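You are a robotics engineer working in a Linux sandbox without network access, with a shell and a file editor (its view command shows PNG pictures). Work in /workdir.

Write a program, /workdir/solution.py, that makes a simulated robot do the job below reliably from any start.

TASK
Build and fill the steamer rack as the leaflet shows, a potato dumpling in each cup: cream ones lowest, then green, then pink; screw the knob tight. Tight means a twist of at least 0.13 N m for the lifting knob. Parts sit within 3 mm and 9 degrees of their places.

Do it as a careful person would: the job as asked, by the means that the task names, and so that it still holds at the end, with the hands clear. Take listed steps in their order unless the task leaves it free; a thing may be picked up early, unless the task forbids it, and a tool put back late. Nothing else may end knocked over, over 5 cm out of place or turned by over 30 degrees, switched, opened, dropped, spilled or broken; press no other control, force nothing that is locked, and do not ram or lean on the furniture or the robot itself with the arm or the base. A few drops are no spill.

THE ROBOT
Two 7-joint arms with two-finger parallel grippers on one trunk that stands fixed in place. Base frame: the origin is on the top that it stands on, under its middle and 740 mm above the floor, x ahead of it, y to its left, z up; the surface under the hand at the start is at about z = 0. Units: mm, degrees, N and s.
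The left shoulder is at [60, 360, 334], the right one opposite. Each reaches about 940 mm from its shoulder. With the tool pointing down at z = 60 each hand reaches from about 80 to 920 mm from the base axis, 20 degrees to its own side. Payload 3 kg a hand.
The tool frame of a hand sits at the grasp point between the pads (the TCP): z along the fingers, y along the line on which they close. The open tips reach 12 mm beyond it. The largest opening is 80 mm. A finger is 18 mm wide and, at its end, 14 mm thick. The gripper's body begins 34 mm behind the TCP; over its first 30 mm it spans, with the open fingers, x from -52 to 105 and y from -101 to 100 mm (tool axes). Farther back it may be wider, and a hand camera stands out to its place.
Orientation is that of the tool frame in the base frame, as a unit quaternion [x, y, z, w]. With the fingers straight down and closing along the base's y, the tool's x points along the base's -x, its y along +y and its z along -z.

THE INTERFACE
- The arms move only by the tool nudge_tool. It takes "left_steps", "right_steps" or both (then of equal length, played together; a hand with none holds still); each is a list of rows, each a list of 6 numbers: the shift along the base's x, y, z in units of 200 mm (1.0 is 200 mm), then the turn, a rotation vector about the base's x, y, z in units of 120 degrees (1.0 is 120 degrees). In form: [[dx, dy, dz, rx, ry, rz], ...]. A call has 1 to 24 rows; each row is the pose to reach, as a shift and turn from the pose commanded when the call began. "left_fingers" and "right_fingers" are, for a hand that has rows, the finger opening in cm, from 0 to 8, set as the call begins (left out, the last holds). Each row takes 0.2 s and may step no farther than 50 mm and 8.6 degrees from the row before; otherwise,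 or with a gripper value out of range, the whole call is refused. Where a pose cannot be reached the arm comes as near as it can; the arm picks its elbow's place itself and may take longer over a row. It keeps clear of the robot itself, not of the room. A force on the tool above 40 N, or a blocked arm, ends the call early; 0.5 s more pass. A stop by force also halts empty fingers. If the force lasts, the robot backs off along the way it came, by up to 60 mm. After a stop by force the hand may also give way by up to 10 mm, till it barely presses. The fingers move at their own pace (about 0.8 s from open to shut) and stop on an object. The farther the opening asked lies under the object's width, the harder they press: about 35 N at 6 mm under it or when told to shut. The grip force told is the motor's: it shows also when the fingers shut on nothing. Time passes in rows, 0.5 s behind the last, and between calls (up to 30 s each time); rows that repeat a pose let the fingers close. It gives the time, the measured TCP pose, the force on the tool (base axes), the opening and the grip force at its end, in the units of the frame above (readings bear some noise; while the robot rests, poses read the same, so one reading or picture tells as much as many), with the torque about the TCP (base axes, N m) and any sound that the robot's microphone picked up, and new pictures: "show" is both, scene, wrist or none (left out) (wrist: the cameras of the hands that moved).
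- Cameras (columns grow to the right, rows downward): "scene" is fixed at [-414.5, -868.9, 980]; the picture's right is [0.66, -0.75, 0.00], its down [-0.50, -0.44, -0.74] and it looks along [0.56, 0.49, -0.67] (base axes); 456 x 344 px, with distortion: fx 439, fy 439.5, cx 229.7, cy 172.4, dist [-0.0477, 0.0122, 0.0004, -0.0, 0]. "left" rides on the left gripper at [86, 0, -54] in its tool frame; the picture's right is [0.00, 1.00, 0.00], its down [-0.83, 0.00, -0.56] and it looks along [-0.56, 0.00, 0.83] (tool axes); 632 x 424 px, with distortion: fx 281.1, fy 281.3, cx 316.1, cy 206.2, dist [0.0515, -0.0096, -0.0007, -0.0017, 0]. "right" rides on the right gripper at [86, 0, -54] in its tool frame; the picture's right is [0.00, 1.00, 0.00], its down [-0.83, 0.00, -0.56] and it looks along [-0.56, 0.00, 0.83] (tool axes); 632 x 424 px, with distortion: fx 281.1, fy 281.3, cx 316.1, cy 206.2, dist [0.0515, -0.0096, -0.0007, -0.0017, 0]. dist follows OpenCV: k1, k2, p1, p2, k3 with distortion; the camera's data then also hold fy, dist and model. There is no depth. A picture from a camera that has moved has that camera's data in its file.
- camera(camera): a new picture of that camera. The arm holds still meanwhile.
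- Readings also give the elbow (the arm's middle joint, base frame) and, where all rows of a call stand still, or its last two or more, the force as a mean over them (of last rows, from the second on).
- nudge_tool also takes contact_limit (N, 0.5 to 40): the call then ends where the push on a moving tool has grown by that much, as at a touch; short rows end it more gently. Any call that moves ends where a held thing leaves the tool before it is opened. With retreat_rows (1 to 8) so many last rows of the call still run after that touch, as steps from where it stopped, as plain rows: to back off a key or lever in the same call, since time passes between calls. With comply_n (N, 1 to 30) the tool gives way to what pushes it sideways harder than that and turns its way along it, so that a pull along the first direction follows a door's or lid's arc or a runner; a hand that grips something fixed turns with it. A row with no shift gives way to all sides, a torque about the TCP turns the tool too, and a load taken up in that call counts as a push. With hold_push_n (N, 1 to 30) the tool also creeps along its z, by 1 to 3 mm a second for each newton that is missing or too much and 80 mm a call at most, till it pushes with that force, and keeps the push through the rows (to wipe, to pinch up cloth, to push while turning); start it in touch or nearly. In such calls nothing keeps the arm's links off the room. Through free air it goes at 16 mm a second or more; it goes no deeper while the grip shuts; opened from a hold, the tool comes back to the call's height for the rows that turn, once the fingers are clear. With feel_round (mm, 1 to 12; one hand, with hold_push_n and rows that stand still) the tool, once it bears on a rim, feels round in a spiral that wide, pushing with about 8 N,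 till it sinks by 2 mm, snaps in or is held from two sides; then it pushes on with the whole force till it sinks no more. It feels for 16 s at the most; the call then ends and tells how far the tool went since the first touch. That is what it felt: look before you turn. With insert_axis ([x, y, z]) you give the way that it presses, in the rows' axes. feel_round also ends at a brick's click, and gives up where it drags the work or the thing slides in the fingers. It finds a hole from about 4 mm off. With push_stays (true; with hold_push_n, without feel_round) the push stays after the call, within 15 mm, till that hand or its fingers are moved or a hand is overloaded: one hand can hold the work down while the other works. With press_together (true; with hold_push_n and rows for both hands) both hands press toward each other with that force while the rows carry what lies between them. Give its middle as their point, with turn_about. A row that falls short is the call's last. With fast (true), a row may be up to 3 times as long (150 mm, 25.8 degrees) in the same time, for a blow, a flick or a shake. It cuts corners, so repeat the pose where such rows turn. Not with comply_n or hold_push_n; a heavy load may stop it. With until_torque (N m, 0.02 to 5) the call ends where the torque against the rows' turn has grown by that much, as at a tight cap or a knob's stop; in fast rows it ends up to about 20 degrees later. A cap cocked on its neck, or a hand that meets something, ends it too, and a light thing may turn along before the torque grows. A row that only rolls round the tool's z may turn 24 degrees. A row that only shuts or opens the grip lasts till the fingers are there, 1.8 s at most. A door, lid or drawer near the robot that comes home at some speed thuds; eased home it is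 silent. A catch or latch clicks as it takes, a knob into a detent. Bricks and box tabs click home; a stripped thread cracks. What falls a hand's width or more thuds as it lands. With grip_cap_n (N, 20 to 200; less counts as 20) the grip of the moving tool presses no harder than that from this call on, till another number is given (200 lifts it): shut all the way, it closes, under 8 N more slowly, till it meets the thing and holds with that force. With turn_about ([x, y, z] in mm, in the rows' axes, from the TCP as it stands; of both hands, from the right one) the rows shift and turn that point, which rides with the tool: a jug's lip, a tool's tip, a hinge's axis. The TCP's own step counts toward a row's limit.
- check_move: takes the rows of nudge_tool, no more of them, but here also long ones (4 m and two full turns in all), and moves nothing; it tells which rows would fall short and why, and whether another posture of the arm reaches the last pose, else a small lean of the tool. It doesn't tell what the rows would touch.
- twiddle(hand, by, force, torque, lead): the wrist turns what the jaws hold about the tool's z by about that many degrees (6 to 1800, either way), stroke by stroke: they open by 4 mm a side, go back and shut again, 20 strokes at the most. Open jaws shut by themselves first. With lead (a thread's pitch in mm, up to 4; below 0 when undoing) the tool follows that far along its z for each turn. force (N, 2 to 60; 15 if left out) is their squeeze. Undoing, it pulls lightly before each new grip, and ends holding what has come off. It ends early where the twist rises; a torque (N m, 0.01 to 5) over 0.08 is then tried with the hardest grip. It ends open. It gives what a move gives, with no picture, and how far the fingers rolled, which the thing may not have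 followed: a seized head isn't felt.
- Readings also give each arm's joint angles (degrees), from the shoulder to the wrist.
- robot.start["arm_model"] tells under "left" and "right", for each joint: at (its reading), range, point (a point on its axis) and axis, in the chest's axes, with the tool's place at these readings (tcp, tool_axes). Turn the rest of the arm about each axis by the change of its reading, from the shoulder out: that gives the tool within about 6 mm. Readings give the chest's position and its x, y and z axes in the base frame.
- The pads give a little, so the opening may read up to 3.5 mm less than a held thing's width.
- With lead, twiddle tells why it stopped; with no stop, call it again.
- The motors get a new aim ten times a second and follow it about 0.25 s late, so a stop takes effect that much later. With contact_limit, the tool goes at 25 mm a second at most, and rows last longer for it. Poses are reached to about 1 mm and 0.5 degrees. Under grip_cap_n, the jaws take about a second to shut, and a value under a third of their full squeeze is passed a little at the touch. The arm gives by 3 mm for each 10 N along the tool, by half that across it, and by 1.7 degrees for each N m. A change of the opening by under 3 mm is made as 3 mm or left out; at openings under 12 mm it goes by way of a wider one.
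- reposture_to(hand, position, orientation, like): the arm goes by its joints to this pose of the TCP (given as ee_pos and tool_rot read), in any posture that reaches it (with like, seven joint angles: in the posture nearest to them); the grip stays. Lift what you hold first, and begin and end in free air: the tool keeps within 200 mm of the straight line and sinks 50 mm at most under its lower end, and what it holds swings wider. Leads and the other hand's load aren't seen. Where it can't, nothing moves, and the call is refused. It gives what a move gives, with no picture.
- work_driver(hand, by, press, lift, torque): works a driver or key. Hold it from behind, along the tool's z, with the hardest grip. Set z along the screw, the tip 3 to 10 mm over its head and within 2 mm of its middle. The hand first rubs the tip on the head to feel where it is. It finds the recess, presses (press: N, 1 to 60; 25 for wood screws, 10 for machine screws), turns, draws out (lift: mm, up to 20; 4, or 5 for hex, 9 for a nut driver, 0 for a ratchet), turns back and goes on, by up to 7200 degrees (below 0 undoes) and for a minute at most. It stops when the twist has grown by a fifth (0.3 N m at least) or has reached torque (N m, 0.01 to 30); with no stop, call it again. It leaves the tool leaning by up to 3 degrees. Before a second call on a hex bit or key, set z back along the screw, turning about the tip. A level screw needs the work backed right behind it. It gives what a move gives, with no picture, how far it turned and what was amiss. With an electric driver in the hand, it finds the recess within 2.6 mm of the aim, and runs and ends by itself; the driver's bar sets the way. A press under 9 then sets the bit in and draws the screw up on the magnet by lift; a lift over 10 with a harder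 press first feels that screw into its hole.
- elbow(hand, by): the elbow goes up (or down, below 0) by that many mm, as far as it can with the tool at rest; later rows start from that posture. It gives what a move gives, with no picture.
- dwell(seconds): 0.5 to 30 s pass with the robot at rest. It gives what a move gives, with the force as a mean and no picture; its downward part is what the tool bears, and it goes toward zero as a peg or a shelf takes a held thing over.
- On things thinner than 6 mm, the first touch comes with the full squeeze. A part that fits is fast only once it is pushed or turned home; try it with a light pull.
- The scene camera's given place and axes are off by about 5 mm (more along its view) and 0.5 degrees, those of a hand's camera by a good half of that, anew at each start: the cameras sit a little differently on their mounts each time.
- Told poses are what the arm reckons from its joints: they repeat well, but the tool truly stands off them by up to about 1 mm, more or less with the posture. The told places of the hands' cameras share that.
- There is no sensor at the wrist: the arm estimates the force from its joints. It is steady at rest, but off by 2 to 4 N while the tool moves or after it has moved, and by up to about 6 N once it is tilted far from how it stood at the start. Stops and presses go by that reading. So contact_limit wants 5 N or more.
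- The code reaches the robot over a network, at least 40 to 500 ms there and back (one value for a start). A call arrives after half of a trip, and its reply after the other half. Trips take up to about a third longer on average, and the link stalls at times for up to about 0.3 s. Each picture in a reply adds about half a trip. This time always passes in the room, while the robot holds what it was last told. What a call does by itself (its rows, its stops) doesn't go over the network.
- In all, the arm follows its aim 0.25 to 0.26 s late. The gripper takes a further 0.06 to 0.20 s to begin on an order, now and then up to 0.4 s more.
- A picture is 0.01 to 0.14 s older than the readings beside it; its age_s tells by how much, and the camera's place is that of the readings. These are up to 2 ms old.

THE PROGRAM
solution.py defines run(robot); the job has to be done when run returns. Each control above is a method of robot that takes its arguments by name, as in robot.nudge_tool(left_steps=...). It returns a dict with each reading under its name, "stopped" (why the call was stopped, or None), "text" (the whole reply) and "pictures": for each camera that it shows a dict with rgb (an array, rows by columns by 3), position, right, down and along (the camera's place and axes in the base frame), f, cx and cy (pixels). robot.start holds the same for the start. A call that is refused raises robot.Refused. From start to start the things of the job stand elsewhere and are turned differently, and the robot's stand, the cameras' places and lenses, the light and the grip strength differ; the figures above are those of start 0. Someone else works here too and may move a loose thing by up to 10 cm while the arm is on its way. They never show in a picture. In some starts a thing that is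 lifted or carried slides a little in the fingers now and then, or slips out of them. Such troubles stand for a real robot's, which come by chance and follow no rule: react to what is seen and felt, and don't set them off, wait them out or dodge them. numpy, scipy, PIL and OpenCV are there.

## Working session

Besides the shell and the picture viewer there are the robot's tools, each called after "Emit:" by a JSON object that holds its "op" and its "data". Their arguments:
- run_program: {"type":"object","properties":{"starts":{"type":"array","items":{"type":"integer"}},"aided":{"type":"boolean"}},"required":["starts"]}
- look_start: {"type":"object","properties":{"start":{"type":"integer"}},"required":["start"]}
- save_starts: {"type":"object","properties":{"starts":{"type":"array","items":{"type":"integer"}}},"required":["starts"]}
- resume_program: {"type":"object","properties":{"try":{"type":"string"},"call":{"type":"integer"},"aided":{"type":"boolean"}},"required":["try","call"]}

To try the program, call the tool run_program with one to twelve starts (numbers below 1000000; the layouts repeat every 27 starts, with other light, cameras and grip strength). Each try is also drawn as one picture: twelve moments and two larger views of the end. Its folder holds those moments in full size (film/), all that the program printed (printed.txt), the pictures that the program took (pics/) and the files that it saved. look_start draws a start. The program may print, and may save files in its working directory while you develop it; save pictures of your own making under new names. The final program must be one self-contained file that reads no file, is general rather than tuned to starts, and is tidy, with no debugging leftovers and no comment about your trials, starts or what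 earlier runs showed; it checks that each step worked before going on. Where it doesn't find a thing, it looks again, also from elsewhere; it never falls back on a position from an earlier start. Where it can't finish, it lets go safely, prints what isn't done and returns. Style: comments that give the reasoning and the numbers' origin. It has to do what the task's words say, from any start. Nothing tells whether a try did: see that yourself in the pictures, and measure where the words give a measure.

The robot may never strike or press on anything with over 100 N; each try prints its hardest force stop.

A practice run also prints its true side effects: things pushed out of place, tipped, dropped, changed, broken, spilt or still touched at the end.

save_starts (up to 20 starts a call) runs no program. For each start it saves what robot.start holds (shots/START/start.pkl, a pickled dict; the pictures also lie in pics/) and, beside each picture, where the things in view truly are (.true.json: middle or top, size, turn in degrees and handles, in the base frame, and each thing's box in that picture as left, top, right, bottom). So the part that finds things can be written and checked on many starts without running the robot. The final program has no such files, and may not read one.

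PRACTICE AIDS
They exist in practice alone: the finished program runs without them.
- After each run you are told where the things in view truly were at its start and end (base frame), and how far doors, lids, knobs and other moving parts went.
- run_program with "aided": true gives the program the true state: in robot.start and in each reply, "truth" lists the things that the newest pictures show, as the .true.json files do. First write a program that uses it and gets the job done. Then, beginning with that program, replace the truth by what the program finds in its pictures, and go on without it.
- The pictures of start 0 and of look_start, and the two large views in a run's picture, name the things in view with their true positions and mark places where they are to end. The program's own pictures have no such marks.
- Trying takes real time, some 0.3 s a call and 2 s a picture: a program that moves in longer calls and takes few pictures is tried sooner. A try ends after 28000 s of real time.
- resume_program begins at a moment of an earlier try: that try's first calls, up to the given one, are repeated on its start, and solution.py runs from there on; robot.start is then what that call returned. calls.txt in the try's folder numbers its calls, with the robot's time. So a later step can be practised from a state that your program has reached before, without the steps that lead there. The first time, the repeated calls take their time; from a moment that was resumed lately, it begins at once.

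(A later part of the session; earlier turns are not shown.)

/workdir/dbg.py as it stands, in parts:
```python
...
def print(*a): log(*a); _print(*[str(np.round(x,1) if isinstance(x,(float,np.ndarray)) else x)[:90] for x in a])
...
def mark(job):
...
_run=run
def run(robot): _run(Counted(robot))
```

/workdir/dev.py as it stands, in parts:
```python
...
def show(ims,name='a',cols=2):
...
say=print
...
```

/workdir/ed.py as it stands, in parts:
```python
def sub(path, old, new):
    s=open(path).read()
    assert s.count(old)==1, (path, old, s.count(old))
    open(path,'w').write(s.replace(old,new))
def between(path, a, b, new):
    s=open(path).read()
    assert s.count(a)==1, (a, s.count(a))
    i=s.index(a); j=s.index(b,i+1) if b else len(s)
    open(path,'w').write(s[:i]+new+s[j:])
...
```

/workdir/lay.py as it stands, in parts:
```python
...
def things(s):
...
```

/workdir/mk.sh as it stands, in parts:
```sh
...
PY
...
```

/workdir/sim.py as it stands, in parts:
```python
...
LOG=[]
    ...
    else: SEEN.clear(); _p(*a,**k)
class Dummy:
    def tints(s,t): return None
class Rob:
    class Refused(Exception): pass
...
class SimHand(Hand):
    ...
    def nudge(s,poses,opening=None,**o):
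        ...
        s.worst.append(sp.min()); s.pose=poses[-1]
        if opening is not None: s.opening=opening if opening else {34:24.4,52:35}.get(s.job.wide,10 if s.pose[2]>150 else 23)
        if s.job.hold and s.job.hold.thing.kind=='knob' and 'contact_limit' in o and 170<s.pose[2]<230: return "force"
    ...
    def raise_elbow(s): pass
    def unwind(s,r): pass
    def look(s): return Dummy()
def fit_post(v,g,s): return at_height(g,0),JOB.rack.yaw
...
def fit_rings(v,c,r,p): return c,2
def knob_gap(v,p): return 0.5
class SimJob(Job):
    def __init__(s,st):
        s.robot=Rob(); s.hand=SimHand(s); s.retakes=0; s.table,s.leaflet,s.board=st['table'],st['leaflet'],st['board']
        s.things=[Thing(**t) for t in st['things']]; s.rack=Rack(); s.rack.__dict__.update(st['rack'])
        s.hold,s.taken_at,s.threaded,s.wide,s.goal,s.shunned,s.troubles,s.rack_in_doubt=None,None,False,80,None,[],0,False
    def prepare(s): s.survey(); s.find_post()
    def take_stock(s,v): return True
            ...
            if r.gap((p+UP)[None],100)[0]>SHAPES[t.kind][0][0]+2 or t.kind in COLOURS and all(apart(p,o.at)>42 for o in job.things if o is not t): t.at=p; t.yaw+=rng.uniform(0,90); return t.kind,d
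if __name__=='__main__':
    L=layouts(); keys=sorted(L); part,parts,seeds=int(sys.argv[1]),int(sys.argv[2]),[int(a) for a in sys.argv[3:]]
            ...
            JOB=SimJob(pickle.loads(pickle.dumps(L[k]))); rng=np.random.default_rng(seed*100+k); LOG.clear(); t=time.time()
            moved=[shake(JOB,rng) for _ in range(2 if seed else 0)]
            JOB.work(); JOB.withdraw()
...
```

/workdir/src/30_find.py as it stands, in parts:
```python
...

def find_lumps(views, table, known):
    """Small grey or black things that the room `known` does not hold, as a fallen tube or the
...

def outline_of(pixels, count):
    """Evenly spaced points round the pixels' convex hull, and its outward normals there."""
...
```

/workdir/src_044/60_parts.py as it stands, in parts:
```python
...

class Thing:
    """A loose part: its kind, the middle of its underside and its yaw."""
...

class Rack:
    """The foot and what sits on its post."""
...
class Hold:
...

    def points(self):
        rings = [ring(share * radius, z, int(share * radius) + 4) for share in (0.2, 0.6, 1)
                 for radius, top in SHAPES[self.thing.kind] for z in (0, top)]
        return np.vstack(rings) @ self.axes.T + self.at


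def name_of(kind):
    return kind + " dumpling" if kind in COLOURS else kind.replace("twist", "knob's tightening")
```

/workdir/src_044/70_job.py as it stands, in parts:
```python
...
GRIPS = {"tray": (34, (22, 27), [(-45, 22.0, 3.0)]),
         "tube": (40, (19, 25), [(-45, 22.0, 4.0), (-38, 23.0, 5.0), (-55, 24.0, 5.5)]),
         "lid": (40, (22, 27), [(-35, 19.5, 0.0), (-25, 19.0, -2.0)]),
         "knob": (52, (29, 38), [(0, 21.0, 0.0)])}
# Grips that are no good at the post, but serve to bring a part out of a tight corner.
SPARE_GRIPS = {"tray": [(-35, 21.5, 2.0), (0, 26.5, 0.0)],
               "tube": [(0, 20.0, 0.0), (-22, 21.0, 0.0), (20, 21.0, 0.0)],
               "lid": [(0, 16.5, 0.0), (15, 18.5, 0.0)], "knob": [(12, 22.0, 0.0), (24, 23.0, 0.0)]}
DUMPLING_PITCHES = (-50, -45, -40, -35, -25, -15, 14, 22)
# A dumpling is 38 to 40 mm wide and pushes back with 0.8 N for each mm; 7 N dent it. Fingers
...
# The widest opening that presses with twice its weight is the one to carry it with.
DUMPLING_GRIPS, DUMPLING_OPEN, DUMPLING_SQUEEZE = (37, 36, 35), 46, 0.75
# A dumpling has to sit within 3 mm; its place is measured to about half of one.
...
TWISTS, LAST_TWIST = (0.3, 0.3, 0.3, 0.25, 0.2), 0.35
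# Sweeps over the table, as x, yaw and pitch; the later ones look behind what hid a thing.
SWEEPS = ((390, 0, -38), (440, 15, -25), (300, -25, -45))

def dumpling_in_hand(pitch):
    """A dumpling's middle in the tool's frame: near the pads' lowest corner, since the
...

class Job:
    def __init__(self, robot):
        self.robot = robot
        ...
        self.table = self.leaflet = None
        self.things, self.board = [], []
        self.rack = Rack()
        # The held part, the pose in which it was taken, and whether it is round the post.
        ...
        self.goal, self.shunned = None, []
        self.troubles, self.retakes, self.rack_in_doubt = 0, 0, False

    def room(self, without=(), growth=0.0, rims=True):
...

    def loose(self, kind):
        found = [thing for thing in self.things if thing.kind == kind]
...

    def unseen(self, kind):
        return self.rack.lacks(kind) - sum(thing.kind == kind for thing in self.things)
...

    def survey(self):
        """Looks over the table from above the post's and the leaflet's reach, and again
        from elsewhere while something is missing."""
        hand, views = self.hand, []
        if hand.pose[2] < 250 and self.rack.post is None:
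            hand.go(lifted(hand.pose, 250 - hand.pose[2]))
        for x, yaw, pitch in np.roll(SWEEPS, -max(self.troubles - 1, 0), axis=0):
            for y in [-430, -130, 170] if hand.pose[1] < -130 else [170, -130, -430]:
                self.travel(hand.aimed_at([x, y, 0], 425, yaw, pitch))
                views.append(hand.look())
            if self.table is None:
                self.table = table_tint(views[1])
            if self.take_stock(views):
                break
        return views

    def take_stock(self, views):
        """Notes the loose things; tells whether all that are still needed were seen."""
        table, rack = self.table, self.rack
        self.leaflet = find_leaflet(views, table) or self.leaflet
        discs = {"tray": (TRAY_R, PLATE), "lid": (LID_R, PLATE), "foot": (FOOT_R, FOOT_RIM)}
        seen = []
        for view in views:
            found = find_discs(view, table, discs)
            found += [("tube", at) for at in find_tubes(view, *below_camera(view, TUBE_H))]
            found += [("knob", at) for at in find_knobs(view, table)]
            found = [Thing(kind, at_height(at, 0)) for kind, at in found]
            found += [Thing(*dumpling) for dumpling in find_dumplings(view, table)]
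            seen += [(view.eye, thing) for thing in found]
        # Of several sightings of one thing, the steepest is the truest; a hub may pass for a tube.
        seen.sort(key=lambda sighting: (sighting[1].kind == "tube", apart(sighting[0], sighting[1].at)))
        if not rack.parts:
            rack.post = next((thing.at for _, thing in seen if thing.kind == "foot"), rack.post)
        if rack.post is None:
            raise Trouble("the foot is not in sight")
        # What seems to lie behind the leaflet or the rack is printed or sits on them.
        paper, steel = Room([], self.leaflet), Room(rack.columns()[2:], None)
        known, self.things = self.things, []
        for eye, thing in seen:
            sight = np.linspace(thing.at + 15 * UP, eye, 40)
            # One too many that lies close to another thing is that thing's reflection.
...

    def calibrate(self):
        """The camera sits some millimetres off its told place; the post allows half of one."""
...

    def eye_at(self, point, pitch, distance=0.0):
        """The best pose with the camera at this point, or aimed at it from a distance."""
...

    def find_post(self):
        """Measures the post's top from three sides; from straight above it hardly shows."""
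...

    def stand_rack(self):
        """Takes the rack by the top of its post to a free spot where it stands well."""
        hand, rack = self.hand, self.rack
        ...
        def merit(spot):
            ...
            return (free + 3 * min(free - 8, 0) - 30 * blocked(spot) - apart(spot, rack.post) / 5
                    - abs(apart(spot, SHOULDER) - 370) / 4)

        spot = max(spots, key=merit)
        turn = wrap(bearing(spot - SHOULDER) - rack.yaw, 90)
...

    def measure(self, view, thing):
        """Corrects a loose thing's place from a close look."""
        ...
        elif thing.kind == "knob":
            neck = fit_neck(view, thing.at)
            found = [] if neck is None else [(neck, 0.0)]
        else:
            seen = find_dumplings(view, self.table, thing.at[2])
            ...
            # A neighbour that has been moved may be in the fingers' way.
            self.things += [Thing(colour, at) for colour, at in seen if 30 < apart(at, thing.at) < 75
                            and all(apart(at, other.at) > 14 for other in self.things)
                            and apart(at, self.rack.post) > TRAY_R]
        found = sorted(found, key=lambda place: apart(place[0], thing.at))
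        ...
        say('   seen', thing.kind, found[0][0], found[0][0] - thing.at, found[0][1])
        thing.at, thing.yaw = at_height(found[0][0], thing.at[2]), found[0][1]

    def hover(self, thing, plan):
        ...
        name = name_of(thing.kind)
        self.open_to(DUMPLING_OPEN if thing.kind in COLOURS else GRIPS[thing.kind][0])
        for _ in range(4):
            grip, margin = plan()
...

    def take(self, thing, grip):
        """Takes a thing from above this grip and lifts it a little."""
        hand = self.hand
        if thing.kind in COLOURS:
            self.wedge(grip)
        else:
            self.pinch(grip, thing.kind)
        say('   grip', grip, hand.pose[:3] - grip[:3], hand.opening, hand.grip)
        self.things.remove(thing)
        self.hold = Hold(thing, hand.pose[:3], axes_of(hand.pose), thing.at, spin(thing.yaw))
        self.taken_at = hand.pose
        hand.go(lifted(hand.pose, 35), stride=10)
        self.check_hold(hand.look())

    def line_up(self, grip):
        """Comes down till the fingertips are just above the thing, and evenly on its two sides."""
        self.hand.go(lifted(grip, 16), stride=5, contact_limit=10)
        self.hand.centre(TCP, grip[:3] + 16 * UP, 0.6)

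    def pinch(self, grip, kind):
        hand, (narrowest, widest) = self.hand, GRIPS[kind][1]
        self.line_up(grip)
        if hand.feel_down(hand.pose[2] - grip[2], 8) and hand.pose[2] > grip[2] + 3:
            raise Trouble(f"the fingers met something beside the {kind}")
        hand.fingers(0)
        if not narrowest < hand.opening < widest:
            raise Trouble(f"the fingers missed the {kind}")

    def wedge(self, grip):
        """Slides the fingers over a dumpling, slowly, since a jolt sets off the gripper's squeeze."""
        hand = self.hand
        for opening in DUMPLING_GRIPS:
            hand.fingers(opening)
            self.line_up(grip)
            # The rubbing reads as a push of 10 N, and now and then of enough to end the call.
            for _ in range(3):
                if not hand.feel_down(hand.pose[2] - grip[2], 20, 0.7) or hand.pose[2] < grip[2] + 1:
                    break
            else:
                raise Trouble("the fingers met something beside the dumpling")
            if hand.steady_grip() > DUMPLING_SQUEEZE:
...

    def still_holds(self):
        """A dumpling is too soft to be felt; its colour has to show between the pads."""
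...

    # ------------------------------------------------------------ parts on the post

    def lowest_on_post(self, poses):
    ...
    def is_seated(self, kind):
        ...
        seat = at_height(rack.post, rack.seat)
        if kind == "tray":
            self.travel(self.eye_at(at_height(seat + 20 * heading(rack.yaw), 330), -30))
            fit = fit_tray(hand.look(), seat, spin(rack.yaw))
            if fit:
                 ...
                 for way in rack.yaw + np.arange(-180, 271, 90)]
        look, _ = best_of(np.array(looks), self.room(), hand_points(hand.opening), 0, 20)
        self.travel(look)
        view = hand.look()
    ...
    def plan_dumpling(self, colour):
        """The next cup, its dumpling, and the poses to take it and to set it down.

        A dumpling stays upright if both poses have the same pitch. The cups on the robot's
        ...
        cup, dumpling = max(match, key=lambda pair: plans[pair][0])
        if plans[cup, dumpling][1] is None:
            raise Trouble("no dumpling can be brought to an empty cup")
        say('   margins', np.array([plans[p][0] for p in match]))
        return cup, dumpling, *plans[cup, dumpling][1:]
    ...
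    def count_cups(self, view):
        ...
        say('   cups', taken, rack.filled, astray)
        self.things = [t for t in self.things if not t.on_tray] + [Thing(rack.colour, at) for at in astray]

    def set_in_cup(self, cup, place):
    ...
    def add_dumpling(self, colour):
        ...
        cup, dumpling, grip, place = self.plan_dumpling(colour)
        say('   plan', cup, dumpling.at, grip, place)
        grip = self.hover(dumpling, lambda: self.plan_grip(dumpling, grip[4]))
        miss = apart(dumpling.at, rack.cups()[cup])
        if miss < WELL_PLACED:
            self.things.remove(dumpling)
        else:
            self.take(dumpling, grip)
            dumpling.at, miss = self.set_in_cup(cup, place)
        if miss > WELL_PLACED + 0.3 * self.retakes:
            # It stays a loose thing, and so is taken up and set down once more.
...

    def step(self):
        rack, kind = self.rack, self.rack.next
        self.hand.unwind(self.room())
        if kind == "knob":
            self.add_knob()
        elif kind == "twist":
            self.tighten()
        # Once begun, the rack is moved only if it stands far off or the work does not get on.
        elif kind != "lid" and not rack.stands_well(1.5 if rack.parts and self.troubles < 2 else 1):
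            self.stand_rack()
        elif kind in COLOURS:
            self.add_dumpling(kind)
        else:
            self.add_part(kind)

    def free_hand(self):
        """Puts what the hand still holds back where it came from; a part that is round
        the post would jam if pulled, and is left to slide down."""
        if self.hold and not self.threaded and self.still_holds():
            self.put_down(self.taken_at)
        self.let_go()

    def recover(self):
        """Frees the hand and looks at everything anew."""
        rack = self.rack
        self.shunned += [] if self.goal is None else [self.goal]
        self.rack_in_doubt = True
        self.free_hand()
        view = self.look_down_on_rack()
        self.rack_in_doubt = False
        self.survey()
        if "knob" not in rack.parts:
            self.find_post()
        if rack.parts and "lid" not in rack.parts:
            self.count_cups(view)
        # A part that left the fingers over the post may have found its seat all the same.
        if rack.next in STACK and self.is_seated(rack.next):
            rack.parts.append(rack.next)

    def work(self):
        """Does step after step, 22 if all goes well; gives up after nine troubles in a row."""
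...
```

```bash
cd /workdir && cat > p1.py <<'EOF'
from ed import *
between(F,'def find_lumps(','def outline_of(','''def find_lumps(views, table, known, kind):
    """Patches of a small thing's colour and size that the room `known` does not explain:
    how clear each is, up to 1, and its place."""
    step, middle, votes, shades = 2.0, np.array([450.0, -200.0, 18.0]), [], []
    for view in views:
        tints = view.tints(table)
        # The board's dark grain is no warmer than steel, but redder.
        grey = (tints[..., 0] < 0.55) & (tints[..., 0] / 2 - tints[..., 1] < 0.23)
        mask = not_table(view, table) * colour_masks(tints).get(kind, grey)
        for corners in known.outlines():
            cv2.fillConvexPoly(mask, cv2.convexHull(view.project(corners).astype(np.int32)), np.nan)
        vote, points = view.flat(mask, middle, 660, step)
        vote[np.linalg.norm(points - view.eye, axis=2) > 1.6 * view.eye[2]] = np.nan
        votes.append(vote)
        shades.append(view.flat(view.grey, middle, 660, step)[0] + 0 * vote)
    solid, shade = (np.ma.masked_invalid(maps).mean(0).filled(np.nan).astype(np.float32)
                    for maps in (votes, shades))
    core, around = (0, 10 / step), (24 / step, 32 / step)
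    inner, shown = ring_mean(solid, *core)
    score = np.where(shown > 0.6, inner - ring_mean(solid, *around)[0], 0)
    if kind not in COLOURS:
        # The knob is darker than the table, and a tube is not.
        dark = ring_mean(shade, *core)[0] < ring_mean(shade, *around)[0] - 0.35
        score -= 0.3 * (dark != (kind == "knob"))
    return [(score[k], at_height(points[k], 0))
            for k in peaks(score, 0.3, 28 / step) if on_table(points[k])]


''')
between(P,'class Thing:','class Rack:','''def body_of(kind):
    """Points on and in a thing, from its middle."""
    half = SHAPES[kind][-1][1] / 2
    outline = PROFILES.get(kind) or [(r, z - half) for r, top in SHAPES[kind] for z in (0, top)]
    return np.vstack([ring(share * radius, z, int(share * radius) + 4)
                      for share in (0.2, 0.6, 1) for radius, z in outline])


class Thing:
    """A loose part: its kind, the point under its middle where it rests, its yaw and its axis.
    The axis of a small thing is None while it is not known whether it has fallen over."""

    def __init__(self, kind, at, yaw=0.0, axis=UP):
        self.kind, self.at, self.yaw, self.axis = kind, at, yaw, axis

    @property
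    def upright(self):
        return self.axis is not None and tilt_of(self.axis) < 1

    @property
    def on_tray(self):
        return self.kind in PROFILES and self.at[2] > BOARD_TOP + 8

    @property
    def axes(self):
        return frame_along(self.axis) @ spin(self.yaw)

    @property
    def middle(self):
        return self.at - (body_of(self.kind) @ self.axes[2]).min() * UP

    def columns(self):
        # However a small thing lies, it is within 22 mm of its middle and under 40 mm high.
        shape = SHAPES[self.kind] if self.upright else [(22, 40)]
        return [[*self.at[:2], radius, self.at[2] + top] for radius, top in shape]


''')
between(P,'    def points(self):','def name_of','''    def points(self):
        return body_of(self.thing.kind) @ self.axes.T + self.middle


''')

# ---- job
sub(J,'''"tube": (40, (19, 25),''','''"tube": (40, (19, 31),''')
sub(J,'''"knob": (52, (29, 38),''','''"knob": (52, (25, 38),''')
between(J,'SPARE_GRIPS = {','DUMPLING_PITCHES = ','''SPARE_GRIPS = {"tray": [(-35, 21.5, 2.0), (0, 26.5, 0.0)], "lid": [(0, 16.5, 0.0), (15, 18.5, 0.0)]}
# Within these pitches the fingers are the hand's lowest part; so it can tip a thing by 87 degrees.
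LOW_PITCHES = np.array([-52, -40, -25, -10, 5, 20, 35])
''')
sub(J,'''DUMPLING_GRIPS, DUMPLING_OPEN, DUMPLING_SQUEEZE = (37, 36, 35), 46, 0.75''',
      '''DUMPLING_PINCHES, DUMPLING_OPEN, DUMPLING_SQUEEZE = (2.8, 3.8, 4.8), 46, 0.75''')
between(J,'# Sweeps over the table','def dumpling_in_hand','''# Sweeps over the table, as x, yaw and pitch; the later ones look behind what hid a thing,
# and to the far side, where it may have rolled.
SWEEPS = ((390, 0, -38), (440, 15, -25), (300, -25, -45), (650, 10, -15))


def opening_for(kind):
    return DUMPLING_OPEN if kind in COLOURS else GRIPS[kind][0]


''')
sub(J,'''class Job:
''','''def righting(kind, axis):
    """For a thing with this axis in the tool's frame: the least tilt with which it can be
    set down, and the pitch for that. Only the knob and the big parts have a right way up."""
    pitches = np.arange(LOW_PITCHES[0], LOW_PITCHES[-1] + 1)
    rises = np.cos(np.radians(pitches)) * -axis[2] - np.sin(np.radians(pitches)) * axis[0]
    rises = abs(rises) if kind in ("tube", *COLOURS) else rises
    return np.degrees(np.arccos(min(rises.max(), 1))), pitches[rises.argmax()]


class Job:
''')
sub(J,'''        self.things, self.board = [], []
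''','''        # The loose things, the board under the dumplings, and places where a close look found nothing.
        self.things, self.board, self.mirages = [], [], []
''')
sub(J,'''        self.troubles, self.retakes, self.rack_in_doubt = 0, 0, False
''','''        self.ready, self.troubles, self.retakes, self.rack_in_doubt = False, 0, 0, False
''')
between(J,'    def loose(self, kind):','    def unseen(','''    def is_stray(self, thing):
        """Whether a small thing has fallen over, or rests on more than the table, the board
        or a cup that is meant for it."""
        supports = [0, BOARD_TOP] + [self.rack.floor + DOT_Z] * (thing.kind == self.rack.colour)
        return thing.kind in PROFILES and not (thing.upright and np.isclose(thing.at[2], supports).any())

    def loose(self, kind):
        found = [thing for thing in self.things if thing.kind == kind and not self.is_stray(thing)]
        if not found:
            raise Trouble(f"no loose {name_of(kind)} is in sight")
        return found

    def doubt(self, at):
        return sum(apart(at, mirage) < 25 for mirage in self.mirages)

''')
between(J,'    def survey(self):','    def calibrate(self):','''    def survey(self):
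        """Looks over the table from above the post's and the leaflet's reach, and again
        from elsewhere while something is missing."""
        hand, views = self.hand, []
        if hand.pose[2] < 250 and self.rack.post is None:
            hand.go(lifted(hand.pose, 250 - hand.pose[2]))
        for x, yaw, pitch in np.roll(SWEEPS, -(max(self.troubles - 1, 0) % 3), axis=0):
            for y in [-430, -130, 170] if hand.pose[1] < -130 else [170, -130, -430]:
                look = hand.aimed_at([x, y, 0], 425, yaw, pitch)
                if best_of(look[None], self.room(), HAND_BODY, 0)[1] > 2:
                    self.travel(look)
                    views.append(hand.look())
            if self.table is None:
                self.table = table_tint(views[1])
            if self.take_stock(views):
                return views
        self.add_lumps(views, 0.3)
        return views

    def take_stock(self, views):
        """Notes the loose things; tells whether all that are still needed were seen."""
        table, rack = self.table, self.rack
        self.leaflet = find_leaflet(views, table) or self.leaflet
        discs = {"tray": (TRAY_R, PLATE), "lid": (LID_R, PLATE), "foot": (FOOT_R, FOOT_RIM)}
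        seen = []
        for view in views:
            found = find_discs(view, table, discs)
            found += [("tube", at) for at in find_tubes(view, *below_camera(view, TUBE_H))]
            found = [Thing(kind, at_height(at, 0)) for kind, at in found]
            found += [Thing(*dumpling) for dumpling in find_dumplings(view, table)]
            seen += [(view.eye, thing) for thing in found if self.doubt(thing.at) < 2]
        # Of several sightings of one thing, the steepest is the truest; a hub may pass for a tube.
        seen.sort(key=lambda sighting: (sighting[1].kind == "tube", apart(sighting[0], sighting[1].at)))
        if not self.ready:
            rack.post = next((thing.at for _, thing in seen if thing.kind == "foot"), rack.post)
        if rack.post is None:
            raise Trouble("the foot is not in sight")
        # What seems to lie behind the leaflet or the rack is printed or sits on them.
        paper, steel = Room([], self.leaflet), Room(rack.columns()[2:], None)
        known, self.things = self.things, [thing for thing in self.things if thing.on_tray]
        for eye, thing in seen:
            sight = np.linspace(thing.at + 15 * UP, eye, 40)
            # One too many that lies close to another thing is that thing's reflection.
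            spacing = 20 if self.unseen(thing.kind) > 0 else 45
            if (thing.kind != "foot" and paper.gap(thing.at[None], 1)[0] > 0
                    and steel.gap(sight, 1).min() > -3 and apart(thing.at, rack.post) > FOOT_R
                    and all(apart(thing.at, other.at) > spacing for other in self.things)):
                self.things.append(thing)
                # Once the work has begun, a small thing in a new place may have fallen there.
                if self.ready and thing.kind in PROFILES and not any(
                        old.kind == thing.kind and old.upright and apart(old.at, thing.at) < 12
                        for old in known):
                    thing.axis = None
        if not self.ready:
            self.board += [[*thing.at[:2], 52, BOARD_TOP] for thing in self.things
                           if thing.at[2] > 0 and all(apart(thing.at, c) > 20 for c in self.board)]
        self.add_lumps(views, 0.8)
        complete = all(self.unseen(kind) <= 0 for kind in SHAPES)
        # Where too few of a kind are seen, the hidden ones are taken to be where they were.
        for thing in known:
            if self.unseen(thing.kind) > 0 and all(apart(thing.at, t.at) > 20 for t in self.things):
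                self.things.append(thing)
        return complete

    def add_lumps(self, views, least):
        """The knob, and small things that have fallen over, show from afar only as patches.
        The clearest ones are taken for what is missing, till a close look tells better."""
        for kind in [kind for kind in PROFILES if self.unseen(kind) > 0]:
            known = Room([c for thing in [self.rack, *self.things] for c in thing.columns()], self.leaflet)
            lumps = [(score - 0.3 * self.doubt(at), at)
                     for score, at in find_lumps(views, self.table, known, kind)]
            lumps = sorted(lumps, key=lambda lump: -lump[0])[:self.unseen(kind)]
            say('   lumps', kind, least, *[x for lump in lumps for x in lump])
            self.things += [Thing(kind, at, axis=None) for score, at in lumps if score > least]

    def inspect(self, thing):
        """Finds out how a small thing lies, from three close views; tells whether it is there."""
        hand, guess, views = self.hand, thing.at + 16 * UP, []
        looks = np.vstack([poses_for(guess, hand.in_sight(distance), YAWS[::3], pitch)
                           for distance, pitch in product((140, 200, 280), (-34, -15, 0))])
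        margins = self.room().clearance(looks, hand_points(hand.opening))
        looks = looks[np.minimum(margins, posture(looks)[0]) > 5]
        # The best views are near, pass nothing on their way, and differ by 45 degrees.
        sights, others = looks[:, :3] + axes_of(looks) @ hand.mount[:3] - guess, self.room([thing])
        ranges = np.linalg.norm(sights, axis=1)
        merits = np.array([others.gap(np.linspace(guess + sight / 6, guess + sight, 24), 15).min()
                           for sight in sights]) - ranges / 20
        for _ in range(3 if len(looks) else 0):
            best = merits.argmax()
            self.travel(looks[best])
            views.append(hand.look())
            alike = sights @ sights[best] / ranges / ranges[best]
            merits -= np.maximum(45 - np.degrees(np.arccos(np.minimum(alike, 1))), 0)
        middle, axis, clearness = fit_outline(views, thing.kind, guess) if views else (guess, UP, 0)
        say('   inspected', thing.kind, middle, middle - guess, tilt_of(axis), clearness, *[v.name for v in views])
        if clearness < 2 or thing.kind in COLOURS and sum(
                colour_shows(view, view.tints(self.table), middle, thing.kind) for view in views) < 2:
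            self.things.remove(thing)
            self.mirages.append(thing.at)
            return False
        # The fit is good to 10 degrees and 1.5 mm; what has fallen over rests at 30 degrees or more.
        axis = -axis if axis[2] < 0 and thing.kind != "knob" else axis
        thing.axis = UP if tilt_of(axis) < 20 else axis
        thing.at = thing.at + middle - thing.middle
        for support in (0, BOARD_TOP, self.rack.floor + DOT_Z):
            if abs(thing.at[2] - support) < 3:
                thing.at = at_height(thing.at, support)
        return True

''')
between(J,'    def eye_at(','    def find_post(','''    def best_look(self, poses):
        look, margin = best_of(poses, self.room(), hand_points(self.hand.opening), 0, 20)
        if margin < 1:
            raise Trouble("there is no place to look from")
        return look

    def eye_at(self, point, pitch, distance=0.0):
        """The best pose with the camera at this point, or aimed at it from a distance."""
        return self.best_look(poses_for(point, self.hand.in_sight(distance), YAWS, pitch))

''')
sub(J,'''        look, _ = best_of(np.array(looks), self.room(), hand_points(hand.opening), 0, 20)
''','''        look = self.best_look(np.array(looks))
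''')
sub(J,'''    def stand_rack(self):
        """Takes the rack by the top of its post to a free spot where it stands well."""''',
'''    def stand_rack(self, shut_in=()):
        """Takes the rack by the top of its post to a free spot where it stands well, and
        away from the things that it shuts in."""''')
sub(J,'''                    - abs(apart(spot, SHOULDER) - 370) / 4)
''','''                    - abs(apart(spot, SHOULDER) - 370) / 4
                    + sum(min(apart(spot, thing.at), 190) for thing in shut_in))
''')
sub(J,'''    def measure(self, view, thing):''','''    def plan_regrip(self, thing, room=None):
        """A grip that brings a thing out of a corner, and its margin. If it has fallen over,
        it is the grip after which the hand can tip it the most nearly upright."""
        kind, room = thing.kind, room or self.room([thing])
        if kind not in PROFILES:
            return self.plan_part(thing, GRIPS[kind][2] + SPARE_GRIPS[kind], room)
        yaws, groups = YAWS[::3] + wrap(bearing(thing.axis) - YAWS[0], 15), {}
        # The bite is how far the fingertips reach below the thing's middle.
        for pitch, bite in product(LOW_PITCHES, (8, 5.5, 3, -3)):
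            grips = poses_for(thing.middle, dumpling_in_hand(pitch), yaws, pitch)
            grips[:, 2] = thing.middle[2] - bite + finger_depth(pitch)
            for grip, axis in zip(grips, thing.axis @ axes_of(grips)):
                # A rigid thing stays put only if the jaws close across its axis or on its ends.
                across, ends = abs(axis[1]) < 0.1, abs(axis[1]) > 0.98
                if bite > 0 if kind in COLOURS else ends or thing.upright or across and bite > 0:
                    groups.setdefault((righting(kind, axis)[0] // 12, -bite), []).append(grip)
        plans = []
        for key in sorted(groups):
            plans.append(best_of(np.array(groups[key]), room, hand_points(opening_for(kind)), 50, 6))
            if plans[-1][1] > 3:
                break
        return max(plans, key=lambda plan: plan[1])

    def measure(self, view, thing):''')
sub(J,'''            neck = fit_neck(view, thing.at)
            found = [] if neck is None else [(neck, 0.0)]
''','''            # It has just been inspected; before a dark ground its neck does not show.
            neck = fit_neck(view, thing.at)
            found = [(thing.at if neck is None else neck, 0.0)]
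''')
sub(J,'''            self.things += [Thing(colour, at) for colour, at in seen if 30 < apart(at, thing.at) < 75
                            and all(apart(at, other.at) > 14 for other in self.things)
                            and apart(at, self.rack.post) > TRAY_R]''','''            self.things += [Thing(colour, at, axis=None) for colour, at in seen
                            if 30 < apart(at, thing.at) < 75 and apart(at, self.rack.post) > TRAY_R
                            and all(apart(at, other.at) > 14 for other in self.things)]''')
sub(J,'''        thing.at, thing.yaw = at_height(found[0][0], thing.at[2]), found[0][1]
''','''        # Only a tray's height is measured; it may have fallen onto something.
        raised = thing.kind == "tray" and found[0][0][2] > 2.5
        thing.at, thing.yaw = at_height(found[0][0], found[0][0][2] if raised else thing.at[2]), found[0][1]
''')
sub(J,'''        self.open_to(DUMPLING_OPEN if thing.kind in COLOURS else GRIPS[thing.kind][0])
''','''        self.open_to(opening_for(thing.kind))
''')
between(J,'    def take(self, thing, grip):','    def still_holds(','''    def take(self, thing, grip):
        """Takes a thing from above this grip and lifts it a little."""
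        hand = self.hand
        self.things.remove(thing)
        if thing.kind in COLOURS:
            self.wedge(thing, grip)
        else:
            self.pinch(thing, grip)
        say('   grip', grip, hand.pose[:3] - grip[:3], hand.opening, hand.grip)
        askew = hand.pose[2] - grip[2] if hand.pose[2] > grip[2] + 3 else 0
        underside = thing.middle + askew * UP - thing.axis * SHAPES[thing.kind][-1][1] / 2
        self.hold = Hold(thing, hand.pose[:3], axes_of(hand.pose), underside, thing.axes)
        self.taken_at = hand.pose
        hand.go(lifted(hand.pose, 35), stride=10)
        if askew:
            raise Trouble(f"the {name_of(thing.kind)} did not lie flat")

    def line_up(self, grip, height=16):
        """Comes down till the fingertips are just above the thing, and evenly on its two sides."""
        self.hand.go(lifted(grip, height), stride=5, contact_limit=10)
        self.hand.centre(TCP, grip[:3] + height * UP, 0.6)

    def pinch(self, thing, grip):
        hand, (narrowest, widest) = self.hand, GRIPS[thing.kind][1]
        self.line_up(grip)
        # On a tray or lid that lies askew the fingers meet the plate early, yet beside the hub.
        early = hand.feel_down(hand.pose[2] - grip[2], 8) and hand.pose[2] > grip[2] + 3
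        if early and thing.kind in PROFILES:
            raise Trouble(f"the fingers met something beside the {thing.kind}")
        hand.fingers(0)
        if not narrowest < hand.opening < widest:
            raise Trouble(f"the fingers missed the {thing.kind}")

    def wedge(self, dumpling, grip):
        """Slides the fingers over a dumpling, slowly, since a jolt sets off the gripper's squeeze."""
        hand, height = self.hand, 16 if dumpling.upright else 22
        width = np.ptp(skin(dumpling.kind) @ dumpling.axes.T @ axes_of(grip)[:, 1])
        for pinch in DUMPLING_PINCHES:
            hand.fingers(round(width - pinch))
            self.line_up(grip, height)
            # The rubbing reads as a push of 10 N, and now and then of enough to end the call.
            for _ in range(3):
                if not hand.feel_down(hand.pose[2] - grip[2], 20, 0.7) or hand.pose[2] < grip[2] + 1:
                    break
            else:
                raise Trouble("the fingers met something beside the dumpling")
            if hand.steady_grip() > DUMPLING_SQUEEZE:
                return
            say('   loose', width - pinch, hand.opening, hand.grip)
            hand.fingers(DUMPLING_OPEN)
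            hand.go(lifted(grip, height + 2), stride=6)
        raise Trouble("the fingers do not press on the dumpling")

    def take_part(self, kind):
        """Takes the part of this kind that the growing rack would be most in the way of."""
        grips = GRIPS[kind][2]

        def rank(thing):
            now, later = (self.plan_part(thing, grips, self.room([thing], growth))[1]
                          for growth in (0, 2 * STOREY))
            return min(now, 3), -later - apart(thing.at, self.rack.post) / 50

        thing = max(self.loose(kind), key=rank)
        self.take(thing, self.hover(thing, lambda: self.plan_part(thing, grips)))
        self.check_hold(self.hand.look())

''')
sub(J,'''    # ------------------------------------------------------------ parts on the post
''','''    # ------------------------------------------------------------ making room

    def gets_shut_in(self, thing):
        """Whether the next storey would shut in this tube, or the full rack this lid or knob."""
        if thing.kind == "tube":
            return self.plan_regrip(thing, self.room([thing], STOREY))[1] <= 2
        full = self.room(self.things, LID_RIM - self.rack.seat)
        return thing.kind in ("lid", "knob") and self.plan_part(thing, GRIPS[thing.kind][2], full)[1] <= 4

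    def awkward_thing(self):
        """The thing, if any, that has to be shifted before the next step."""
        kind = self.rack.next
        at_hand = [thing for thing in self.things if thing.kind == kind and not self.is_stray(thing)]
        for thing in self.things:
            # The lid covers the post, and so is the last chance to move the rack out of the way.
            pressing = kind == "lid" or thing.on_tray or thing.kind == kind and not at_hand
            if ((self.is_stray(thing) or kind in ("tray", "lid") and self.gets_shut_in(thing))
                    and (pressing or self.plan_regrip(thing)[1] > 2)):
                return thing
        if kind in GRIPS and all(self.plan_part(thing, GRIPS[kind][2])[1] <= 2 for thing in at_hand):
            return self.easiest(self.loose(kind))
        return None

    def easiest(self, things):
        return max(things, key=lambda thing: self.plan_regrip(thing)[1])

    def free(self, thing):
        """Sets a thing aside; where it is shut in, first a neighbour or else the rack."""
        for other in sorted(self.things, key=lambda other: apart(other.at, thing.at)):
            if apart(other.at, thing.at) < SHAPES[other.kind][0][0] + 60 and self.plan_regrip(other)[1] > 1:
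                return self.move_aside(other)
        if "lid" in self.rack.parts or apart(thing.at, self.rack.post) > 180:
            raise Trouble(f"there is no room to take the {name_of(thing.kind)}")
        return self.stand_rack([thing])

    def move_aside(self, thing):
        if thing.kind not in PROFILES:
            grip = self.hover(thing, lambda: self.plan_regrip(thing))
        else:
            grip, margin = self.plan_regrip(thing) if self.inspect(thing) else (None, 0)
            if margin < 1:
                raise Trouble(f"the {name_of(thing.kind)} does not lie as it did")
            say('   regrip', thing.kind, thing.at, thing.axis, grip, margin)
            self.open_to(opening_for(thing.kind))
            self.travel(lifted(grip, 32), 32)
        self.take(thing, grip)
        self.set_aside()

    def free_place(self):
        """A pose that sets the held thing down as upright as can be, with room all round it
        also beside the full rack; or None."""
        hold, room = self.hold, self.room(growth=LID_RIM - self.rack.seat)
        pitch = righting(hold.thing.kind, hold.axes[:, 2])[1]
        spots = np.array([at_height(SHOULDER, 0) + out * heading(way)
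                          for out in range(380, 600, 30) for way in range(-20, 80, 5)])
        radius = SHAPES[hold.thing.kind][0][0]
        gaps = room.gap(spots + UP, radius + 120) - radius
        for k in np.argsort(abs(np.linalg.norm(spots - SHOULDER, axis=1) - 560) / 5 - gaps)[:12]:
            places = poses_for(spots[k], hold.middle, YAWS, pitch)
            places[:, 2] = max(depth_below(hold.points(), pitch), finger_depth(pitch) + 1.5)
            place, margin = best_of(places, room, hand_points(self.wide), 50)
            if gaps[k] > 8 and margin > 2:
                say('   aside', spots[k], gaps[k], place, margin)
                return place
        return None

    def set_aside(self):
        """Sets the held thing down in a free place, or else where it came from."""
        hand, hold, thing = self.hand, self.hold, self.hold.thing
        place = self.free_place()
        place, support = (self.taken_at, thing.at[2]) if place is None else (place, 0)
        self.travel(lifted(place, 35), 35)
        hand.feel_down(34.5, 8)
        thing.at = at_height(hand.point(hold.middle), support)
        if thing.kind in PROFILES:
            thing.axis = None
        else:
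            thing.yaw = bearing((axes_of(hand.pose) @ hold.axes)[:, 0])
        self.things.append(thing)
        self.let_go()
        hand.go(lifted(hand.pose, 30), stride=8)

    # ------------------------------------------------------------ parts on the post
''')
sub(J,'''        if kind == "tray":
            self.make_room()
''','')
sub(J,'''        """The next cup, its dumpling, and the poses to take it and to set it down.
''','''        """The next cup, its dumpling, and the poses to take it and to set it down, which are
        None if there are none.
''')
sub(J,'''        if plans[cup, dumpling][1] is None:
            raise Trouble("no dumpling can be brought to an empty cup")
''','')
sub(J,'''        self.things = [t for t in self.things if not t.on_tray] + [Thing(rack.colour, at) for at in astray]
''','''        self.things = [thing for thing in self.things if not thing.on_tray]
        self.things += [Thing(rack.colour, at, axis=UP if self.doubt(at) else None) for at in astray]
''')
sub(J,'''        say('   plan', cup, dumpling.at, grip, place)
''','''        say('   plan', cup, dumpling.at, grip, place)
        if grip is None:
            return self.free(dumpling) if rack.stands_well(1) else self.stand_rack()
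''')
sub(J,'''            self.take(dumpling, grip)
''','''            self.take(dumpling, grip)
            self.check_hold(self.hand.look())
''')
between(J,'    def step(self):','def run(robot)','''    def step(self):
        rack, kind = self.rack, self.rack.next
        self.hand.unwind(self.room())
        for thing in [t for t in self.things if t.axis is None or t.kind == kind == "knob"]:
            if not self.inspect(thing) and self.unseen(thing.kind) > 0:
                raise Trouble(f"the {name_of(thing.kind)} is not where it seemed to be")
        # Once begun, the rack is moved only if it stands far off or the work does not get on.
        leeway = 1.5 if rack.parts and self.troubles < 2 else 1
        if kind in ("tray", "tube", *COLOURS) and not rack.stands_well(leeway):
            self.stand_rack()
        elif awkward := self.awkward_thing():
            self.free(awkward)
        elif kind in COLOURS:
            self.add_dumpling(kind)
        elif kind == "knob":
            self.add_knob()
        elif kind == "twist":
            self.tighten()
        else:
            self.add_part(kind)

    def free_hand(self):
        """Sets down what the hand still holds; a part that is round the post would jam
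        if pulled, and is left to slide down."""
        if self.hold and not self.threaded and self.still_holds():
            self.set_aside()
        self.let_go()

    def recover(self):
        """Frees the hand and looks at everything anew."""
        rack = self.rack
        self.shunned += [] if self.goal is None else [self.goal]
        self.rack_in_doubt = True
        self.free_hand()
        view = self.look_down_on_rack()
        self.rack_in_doubt = False
        if "knob" not in rack.parts:
            self.find_post()
        if rack.parts and "lid" not in rack.parts:
            self.count_cups(view)
        # A part that left the fingers over the post may have found its seat all the same.
        if rack.next in STACK and self.is_seated(rack.next):
            rack.parts.append(rack.next)
        self.survey()

    def work(self):
        """Does step after step, 22 if all goes well; gives up after nine troubles in a row."""
        for _ in range(100):
            if self.rack.next is None or self.troubles >= 9:
                return
            try:
                if not self.ready:
                    self.prepare()
                elif self.troubles:
                    self.recover()
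                self.goal = None
                mark(self)
                if self.rack.next:
                    self.step()
                self.troubles = 0
            except (Trouble, self.robot.Refused) as trouble:
                print("Looking again:", trouble)
                mark(self)
                self.troubles += 1

    def withdraw(self):
        hand = self.hand
        try:
            self.free_hand()
            if self.rack.post is not None:
                self.travel(self.eye_at(at_height(self.rack.post, 420), -20))
        except (Trouble, self.robot.Refused):
            # What is still held is lowered till it rests on something.
            for _ in range(10 if self.hold else 0):
                if hand.shift(np.outer(range(1, 21), -2 * UP), contact_limit=6):
                    break
            self.let_go()
            hand.follow([lifted(hand.pose, 100)])


''')
sub(J,'''        self.take_stock(views)
        self.find_post()
''','''        self.take_stock(views)
        self.find_post()
        self.ready = True
''')
EOF
cp -r src src_mid && python p1.py && ./mk.sh dbg.py && python - <<'EOF'
exec(open('/workdir/dev.py').read())
for p in (-52,-20,35):
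    A=axes_of(pose(UP,30,p)); ax=A.T@UP; print(p,righting('knob',ax), depth_below(HAND_BODY,p), finger_depth(p))
EOF
python --version
```

```text
-52 (np.float64(0.0), np.int64(-52)) 13.887454273220577 14.480034486368398
-20 (np.float64(1.2074182697257333e-06), np.int64(-20)) -23.561427861645196 14.35449273936192
35 (np.float64(0.0), np.int64(35)) 11.524641711671121 14.992012458627315
Python 3.13.15
```

```bash
cd /workdir && python - <<'EOF'
from ed import *
S='/workdir/sim.py'
sub(S,'''class Dummy:
''','''class Dummy:
    name=''
''')
sub(S,'''def knob_gap(v,p): return 0.5''','''def knob_gap(v,p): return 0.5
def colour_shows(*a): return True
def fit_outline(views,kind,guess):
    t=min(JOB.things,key=lambda t:apart(t.at,guess))
    if t.axis is None: t.axis=getattr(t,'true_axis',UP)
    return t.middle,t.axis,4''')
sub(S,'''s.retakes=0;''','''s.retakes=0; s.mirages=[]; s.ready=False;''')
sub(S,'''    def prepare(s): s.survey(); s.find_post()''','''    def prepare(s): s.survey(); s.find_post(); s.ready=True
    def set_aside(s):
        t=s.hold.thing; hold=s.hold; lg=s.let_go
        def spy():
            a=axes_of(s.hand.pose)@hold.axes[:,2]; a=-a if a[2]<0 and t.kind!='knob' else a
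            t.true_axis=UP if tilt_of(a)<25 else a; lg()
        s.let_go=spy
        try: Job.set_aside(s)
        finally: del s.let_go''')
sub(S,'''    def unwind(s,r): pass''','''    def unwind(s,r): pass
    def go_home(s): s.pose=HOME''')
sub(S,'''{34:24.4,52:35}.get(s.job.wide,10 if s.pose[2]>150 else 23)''','''{34:24.4,52:35}.get(s.job.wide,10 if s.pose[2]>150 else 23)''')
sub(S,'''if __name__=='__main__':''','''def tumble(job,rng):
    """a small thing falls anywhere, often next to the rack"""
    while True:
        t=job.things[rng.integers(len(job.things))] if rng.random()<0.6 else next(t for t in job.things if t.kind=='knob')
        if t.kind not in PROFILES: continue
        p=at_height(job.rack.post+rng.uniform(90,120)*heading(rng.uniform(0,360)) if rng.random()<0.4 else t.at+rng.uniform(0,160)*heading(rng.uniform(0,360)),0)
        if not on_table(p) or job.room([t]).gap((p+UP)[None],100)[0]<19: continue
        tilt=np.radians(rng.choice({'tube':[90,90,0],'knob':[180,90,58,0]}.get(t.kind,[0,40,60,90])))
        t.at=p; t.axis=None; t.true_axis=np.sin(tilt)*heading(rng.uniform(0,360))+np.cos(tilt)*UP
        return t.kind+str(round(np.degrees(tilt))),p
if __name__=='__main__':''')
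sub(S,'''moved=[shake(JOB,rng) for _ in range(2 if seed else 0)]''','''moved=[(tumble if seed>=50 else shake)(JOB,rng) for _ in range(2 if seed else 0)]''')
EOF
(timeout 570 python sim.py 0 2 0 > s0.txt 2>&1 & timeout 570 python sim.py 1 2 0 > s1.txt 2>&1; wait); cat s0.txt s1.txt | cut -c1-170 | head -50
```

```text
layout 0 seed 0 [] next tray min plan 0.0 spare 5.1 aside 99 stand 1 rows 31447 cpu 135
layout 2 seed 0 [] next None min plan 6.2 spare 5.3 aside 1 stand 1 rows 4755 cpu 40
layout 4 seed 0 [] next None min plan 5.9 spare 2.9 aside 1 stand 1 rows 4726 cpu 41
layout 6 seed 0 [] next None min plan 6.4 spare 1.6 aside 1 stand 1 rows 4830 cpu 45
layout 8 seed 0 [] next None min plan 6.5 spare 1.4 aside 1 stand 1 rows 4822 cpu 43
layout 10 seed 0 [] next None min plan 6.4 spare 5.0 aside 1 stand 1 rows 4702 cpu 41
layout 12 seed 0 [] next tray min plan 0.0 spare 5.2 aside 99 stand 1 rows 33423 cpu 134
layout 14 seed 0 [] next None min plan 5.6 spare 5.8 aside 1 stand 1 rows 4780 cpu 41
layout 16 seed 0 [] next None min plan 6.2 spare 4.9 aside 1 stand 1 rows 4767 cpu 44
layout 1 seed 0 [] next tray min plan 0.0 spare 5.2 aside 99 stand 1 rows 33608 cpu 125
layout 3 seed 0 [] next tray min plan 0.0 spare 3.2 aside 99 stand 1 rows 33636 cpu 123
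layout 5 seed 0 [] next tray min plan 0.0 spare 5.4 aside 99 stand 1 rows 35392 cpu 125
layout 7 seed 0 [] next None min plan 7.4 spare 1.8 aside 2 stand 1 rows 5083 cpu 47
layout 9 seed 0 [] next None min plan 6.8 spare 5.1 aside 1 stand 1 rows 4772 cpu 42
```

```bash
cd /workdir && cat > t65.py <<'EOF'
exec(open('sim.py').read().split("if __name__=='__main__':")[0])
L=layouts()
for k in (0,1,3):
    JOB=SimJob(pickle.loads(pickle.dumps(L[k]))); LOG.clear(); JOB.prepare()
    for _ in range(5): JOB.step()
    _p(k,JOB.rack.post)
    for a in LOG:
        if a[0] in('   aside','   regrip'): _p(*a)
EOF
python t65.py | cut -c1-170 | head -30
```

```text
0 [ 397.05 -195.61    0.  ]
   regrip knob [ 480.87 -355.71    0.  ] [0. 0. 1.] [ 480.35 -356.01   20.68   30.    -25.      0.  ] 6.0
   aside [ 501.66 -520.75    0.  ] 53.64876821432243 [ 501.13 -521.05   20.68   30.    -25.      0.  ] 11.0
   regrip knob [ 501.66 -520.75    0.  ] [0. 0. 1.] [ 501.07 -520.91   20.68   15.    -25.      0.  ] 6.0
   aside [ 501.66 -520.75    0.  ] 53.64876821432243 [ 501.13 -521.05   20.68   30.    -25.      0.  ] 11.0
   regrip knob [ 501.66 -520.75    0.  ] [0. 0. 1.] [ 501.07 -520.91   20.68   15.    -25.      0.  ] 6.0
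   aside [ 501.66 -520.75    0.  ] 53.64876821432243 [ 501.13 -521.05   20.68   30.    -25.      0.  ] 11.0
   regrip knob [ 501.66 -520.75    0.  ] [0. 0. 1.] [ 501.07 -520.91   20.68   15.    -25.      0.  ] 6.0
   aside [ 501.66 -520.75    0.  ] 53.64876821432243 [ 501.13 -521.05   20.68   30.    -25.      0.  ] 11.0
1 [ 361.06 -171.88    0.  ]
   regrip knob [ 446.92 -245.7     0.  ] [0. 0. 1.] [ 448.3  -245.7    20.98    0.    -40.      0.  ] 6.0
   aside [ 468.44 -324.27    0.  ] 75.13226828179344 [ 469.41 -325.24   20.98  -45.    -40.      0.  ] 11.0
   regrip knob [ 468.44 -324.27    0.  ] [0. 0. 1.] [ 467.91 -324.57   20.68   30.    -25.      0.  ] 6.0
   aside [ 468.44 -324.27    0.  ] 75.13226828179344 [ 467.84 -324.16   20.68  -10.    -25.      0.  ] 11.0
   regrip knob [ 468.44 -324.27    0.  ] [0. 0. 1.] [ 467.91 -324.57   20.68   30.    -25.      0.  ] 6.0
   aside [ 468.44 -324.27    0.  ] 75.13226828179344 [ 467.84 -324.16   20.68  -10.    -25.      0.  ] 11.0
   regrip knob [ 468.44 -324.27    0.  ] [0. 0. 1.] [ 467.91 -324.57   20.68   30.    -25.      0.  ] 6.0
   aside [ 468.44 -324.27    0.  ] 75.13226828179344 [ 467.84 -324.16   20.68  -10.    -25.      0.  ] 11.0
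3 [ 379.07 -204.38    0.  ]
   regrip knob [ 505.92 -295.22    0.  ] [0. 0. 1.] [ 506.89 -294.25   20.98   45.    -40.      0.  ] 6.0
   aside [ 500. -360.    0.] 85.86574001428357 [ 500.88 -361.05   20.98  -50.    -40.      0.  ] 11.0
   regrip tube [ 241.9  -263.85    0.  ] [0. 0. 1.] [ 242.71 -260.82   20.48   75.    -52.      0.  ] 6.0
   aside [ 513.99 -481.64    0.  ] 78.1035152458952 [ 514.8  -484.68   20.48  -75.    -52.      0.  ] 11.0
   regrip knob [ 500. -360.    0.] [0. 0. 1.] [ 499.47 -360.3    20.68   30.    -25.      0.  ] 6.0
   aside [ 500. -360.    0.] 85.86574001428357 [ 499.39 -360.     20.68    0.    -25.      0.  ] 11.0
   regrip knob [ 500. -360.    0.] [0. 0. 1.] [ 499.47 -360.3    20.68   30.    -25.      0.  ] 6.0
   aside [ 500. -360.    0.] 85.86574001428357 [ 499.39 -360.     20.68    0.    -25.      0.  ] 11.0
```

```bash
cd /workdir && cat > t65.py <<'EOF'
exec(open('sim.py').read().split("if __name__=='__main__':")[0])
L=layouts()
for k in (0,1,3):
    JOB=SimJob(pickle.loads(pickle.dumps(L[k]))); LOG.clear(); JOB.prepare()
    for _ in range(3): JOB.step()
    t=[t for t in JOB.things if t.kind=='knob'][0]
    full=JOB.room(JOB.things,LID_RIM-JOB.rack.seat)
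    g,m=JOB.plan_part(t,GRIPS['knob'][2],full); _p(k,t.at,g,m,posture(g[None])[0],full.clearance(g[None],hand_points(52)),full.clearance(g[None],np.zeros((1,3))),posture(g[None])[1:3], JOB.leaflet)
EOF
python t65.py | cut -c1-370 | head -30
```

```text
0 [ 501.66 -520.75    0.  ] [ 501.66 -520.75   21.     10.      0.      0.  ] 1.7490400211183763 [1.75] [12.] [12.] (array([[ 261.2 , -427.81,  582.16]]), array([[ 420.06, -487.78,  228.  ]])) (array([ 594.64, -303.54,    0.  ]), array([ 1.  , -0.04,  0.  ]), np.float64(217.5))
1 [ 468.44 -324.27    0.  ] [ 468.44 -324.27   21.     35.      0.      0.  ] -99.0 [-1.36] [-99.] [-99.] (array([[ 250.54, -339.55,  598.46]]), array([[ 380.56, -328.87,  228.  ]])) (array([ 593., -239.,    0.]), array([ 1.  , -0.02,  0.  ]), np.float64(220.0))
3 [ 500. -360.    0.] [ 500. -360.   21.   30.    0.    0.] -99.0 [0.2] [-99.] [-99.] (array([[ 261.69, -355.55,  590.84]]), array([[ 412.05, -356.93,  228.  ]])) (array([ 620., -260.,    0.]), array([ 1.  , -0.02,  0.  ]), np.float64(220.0))
```

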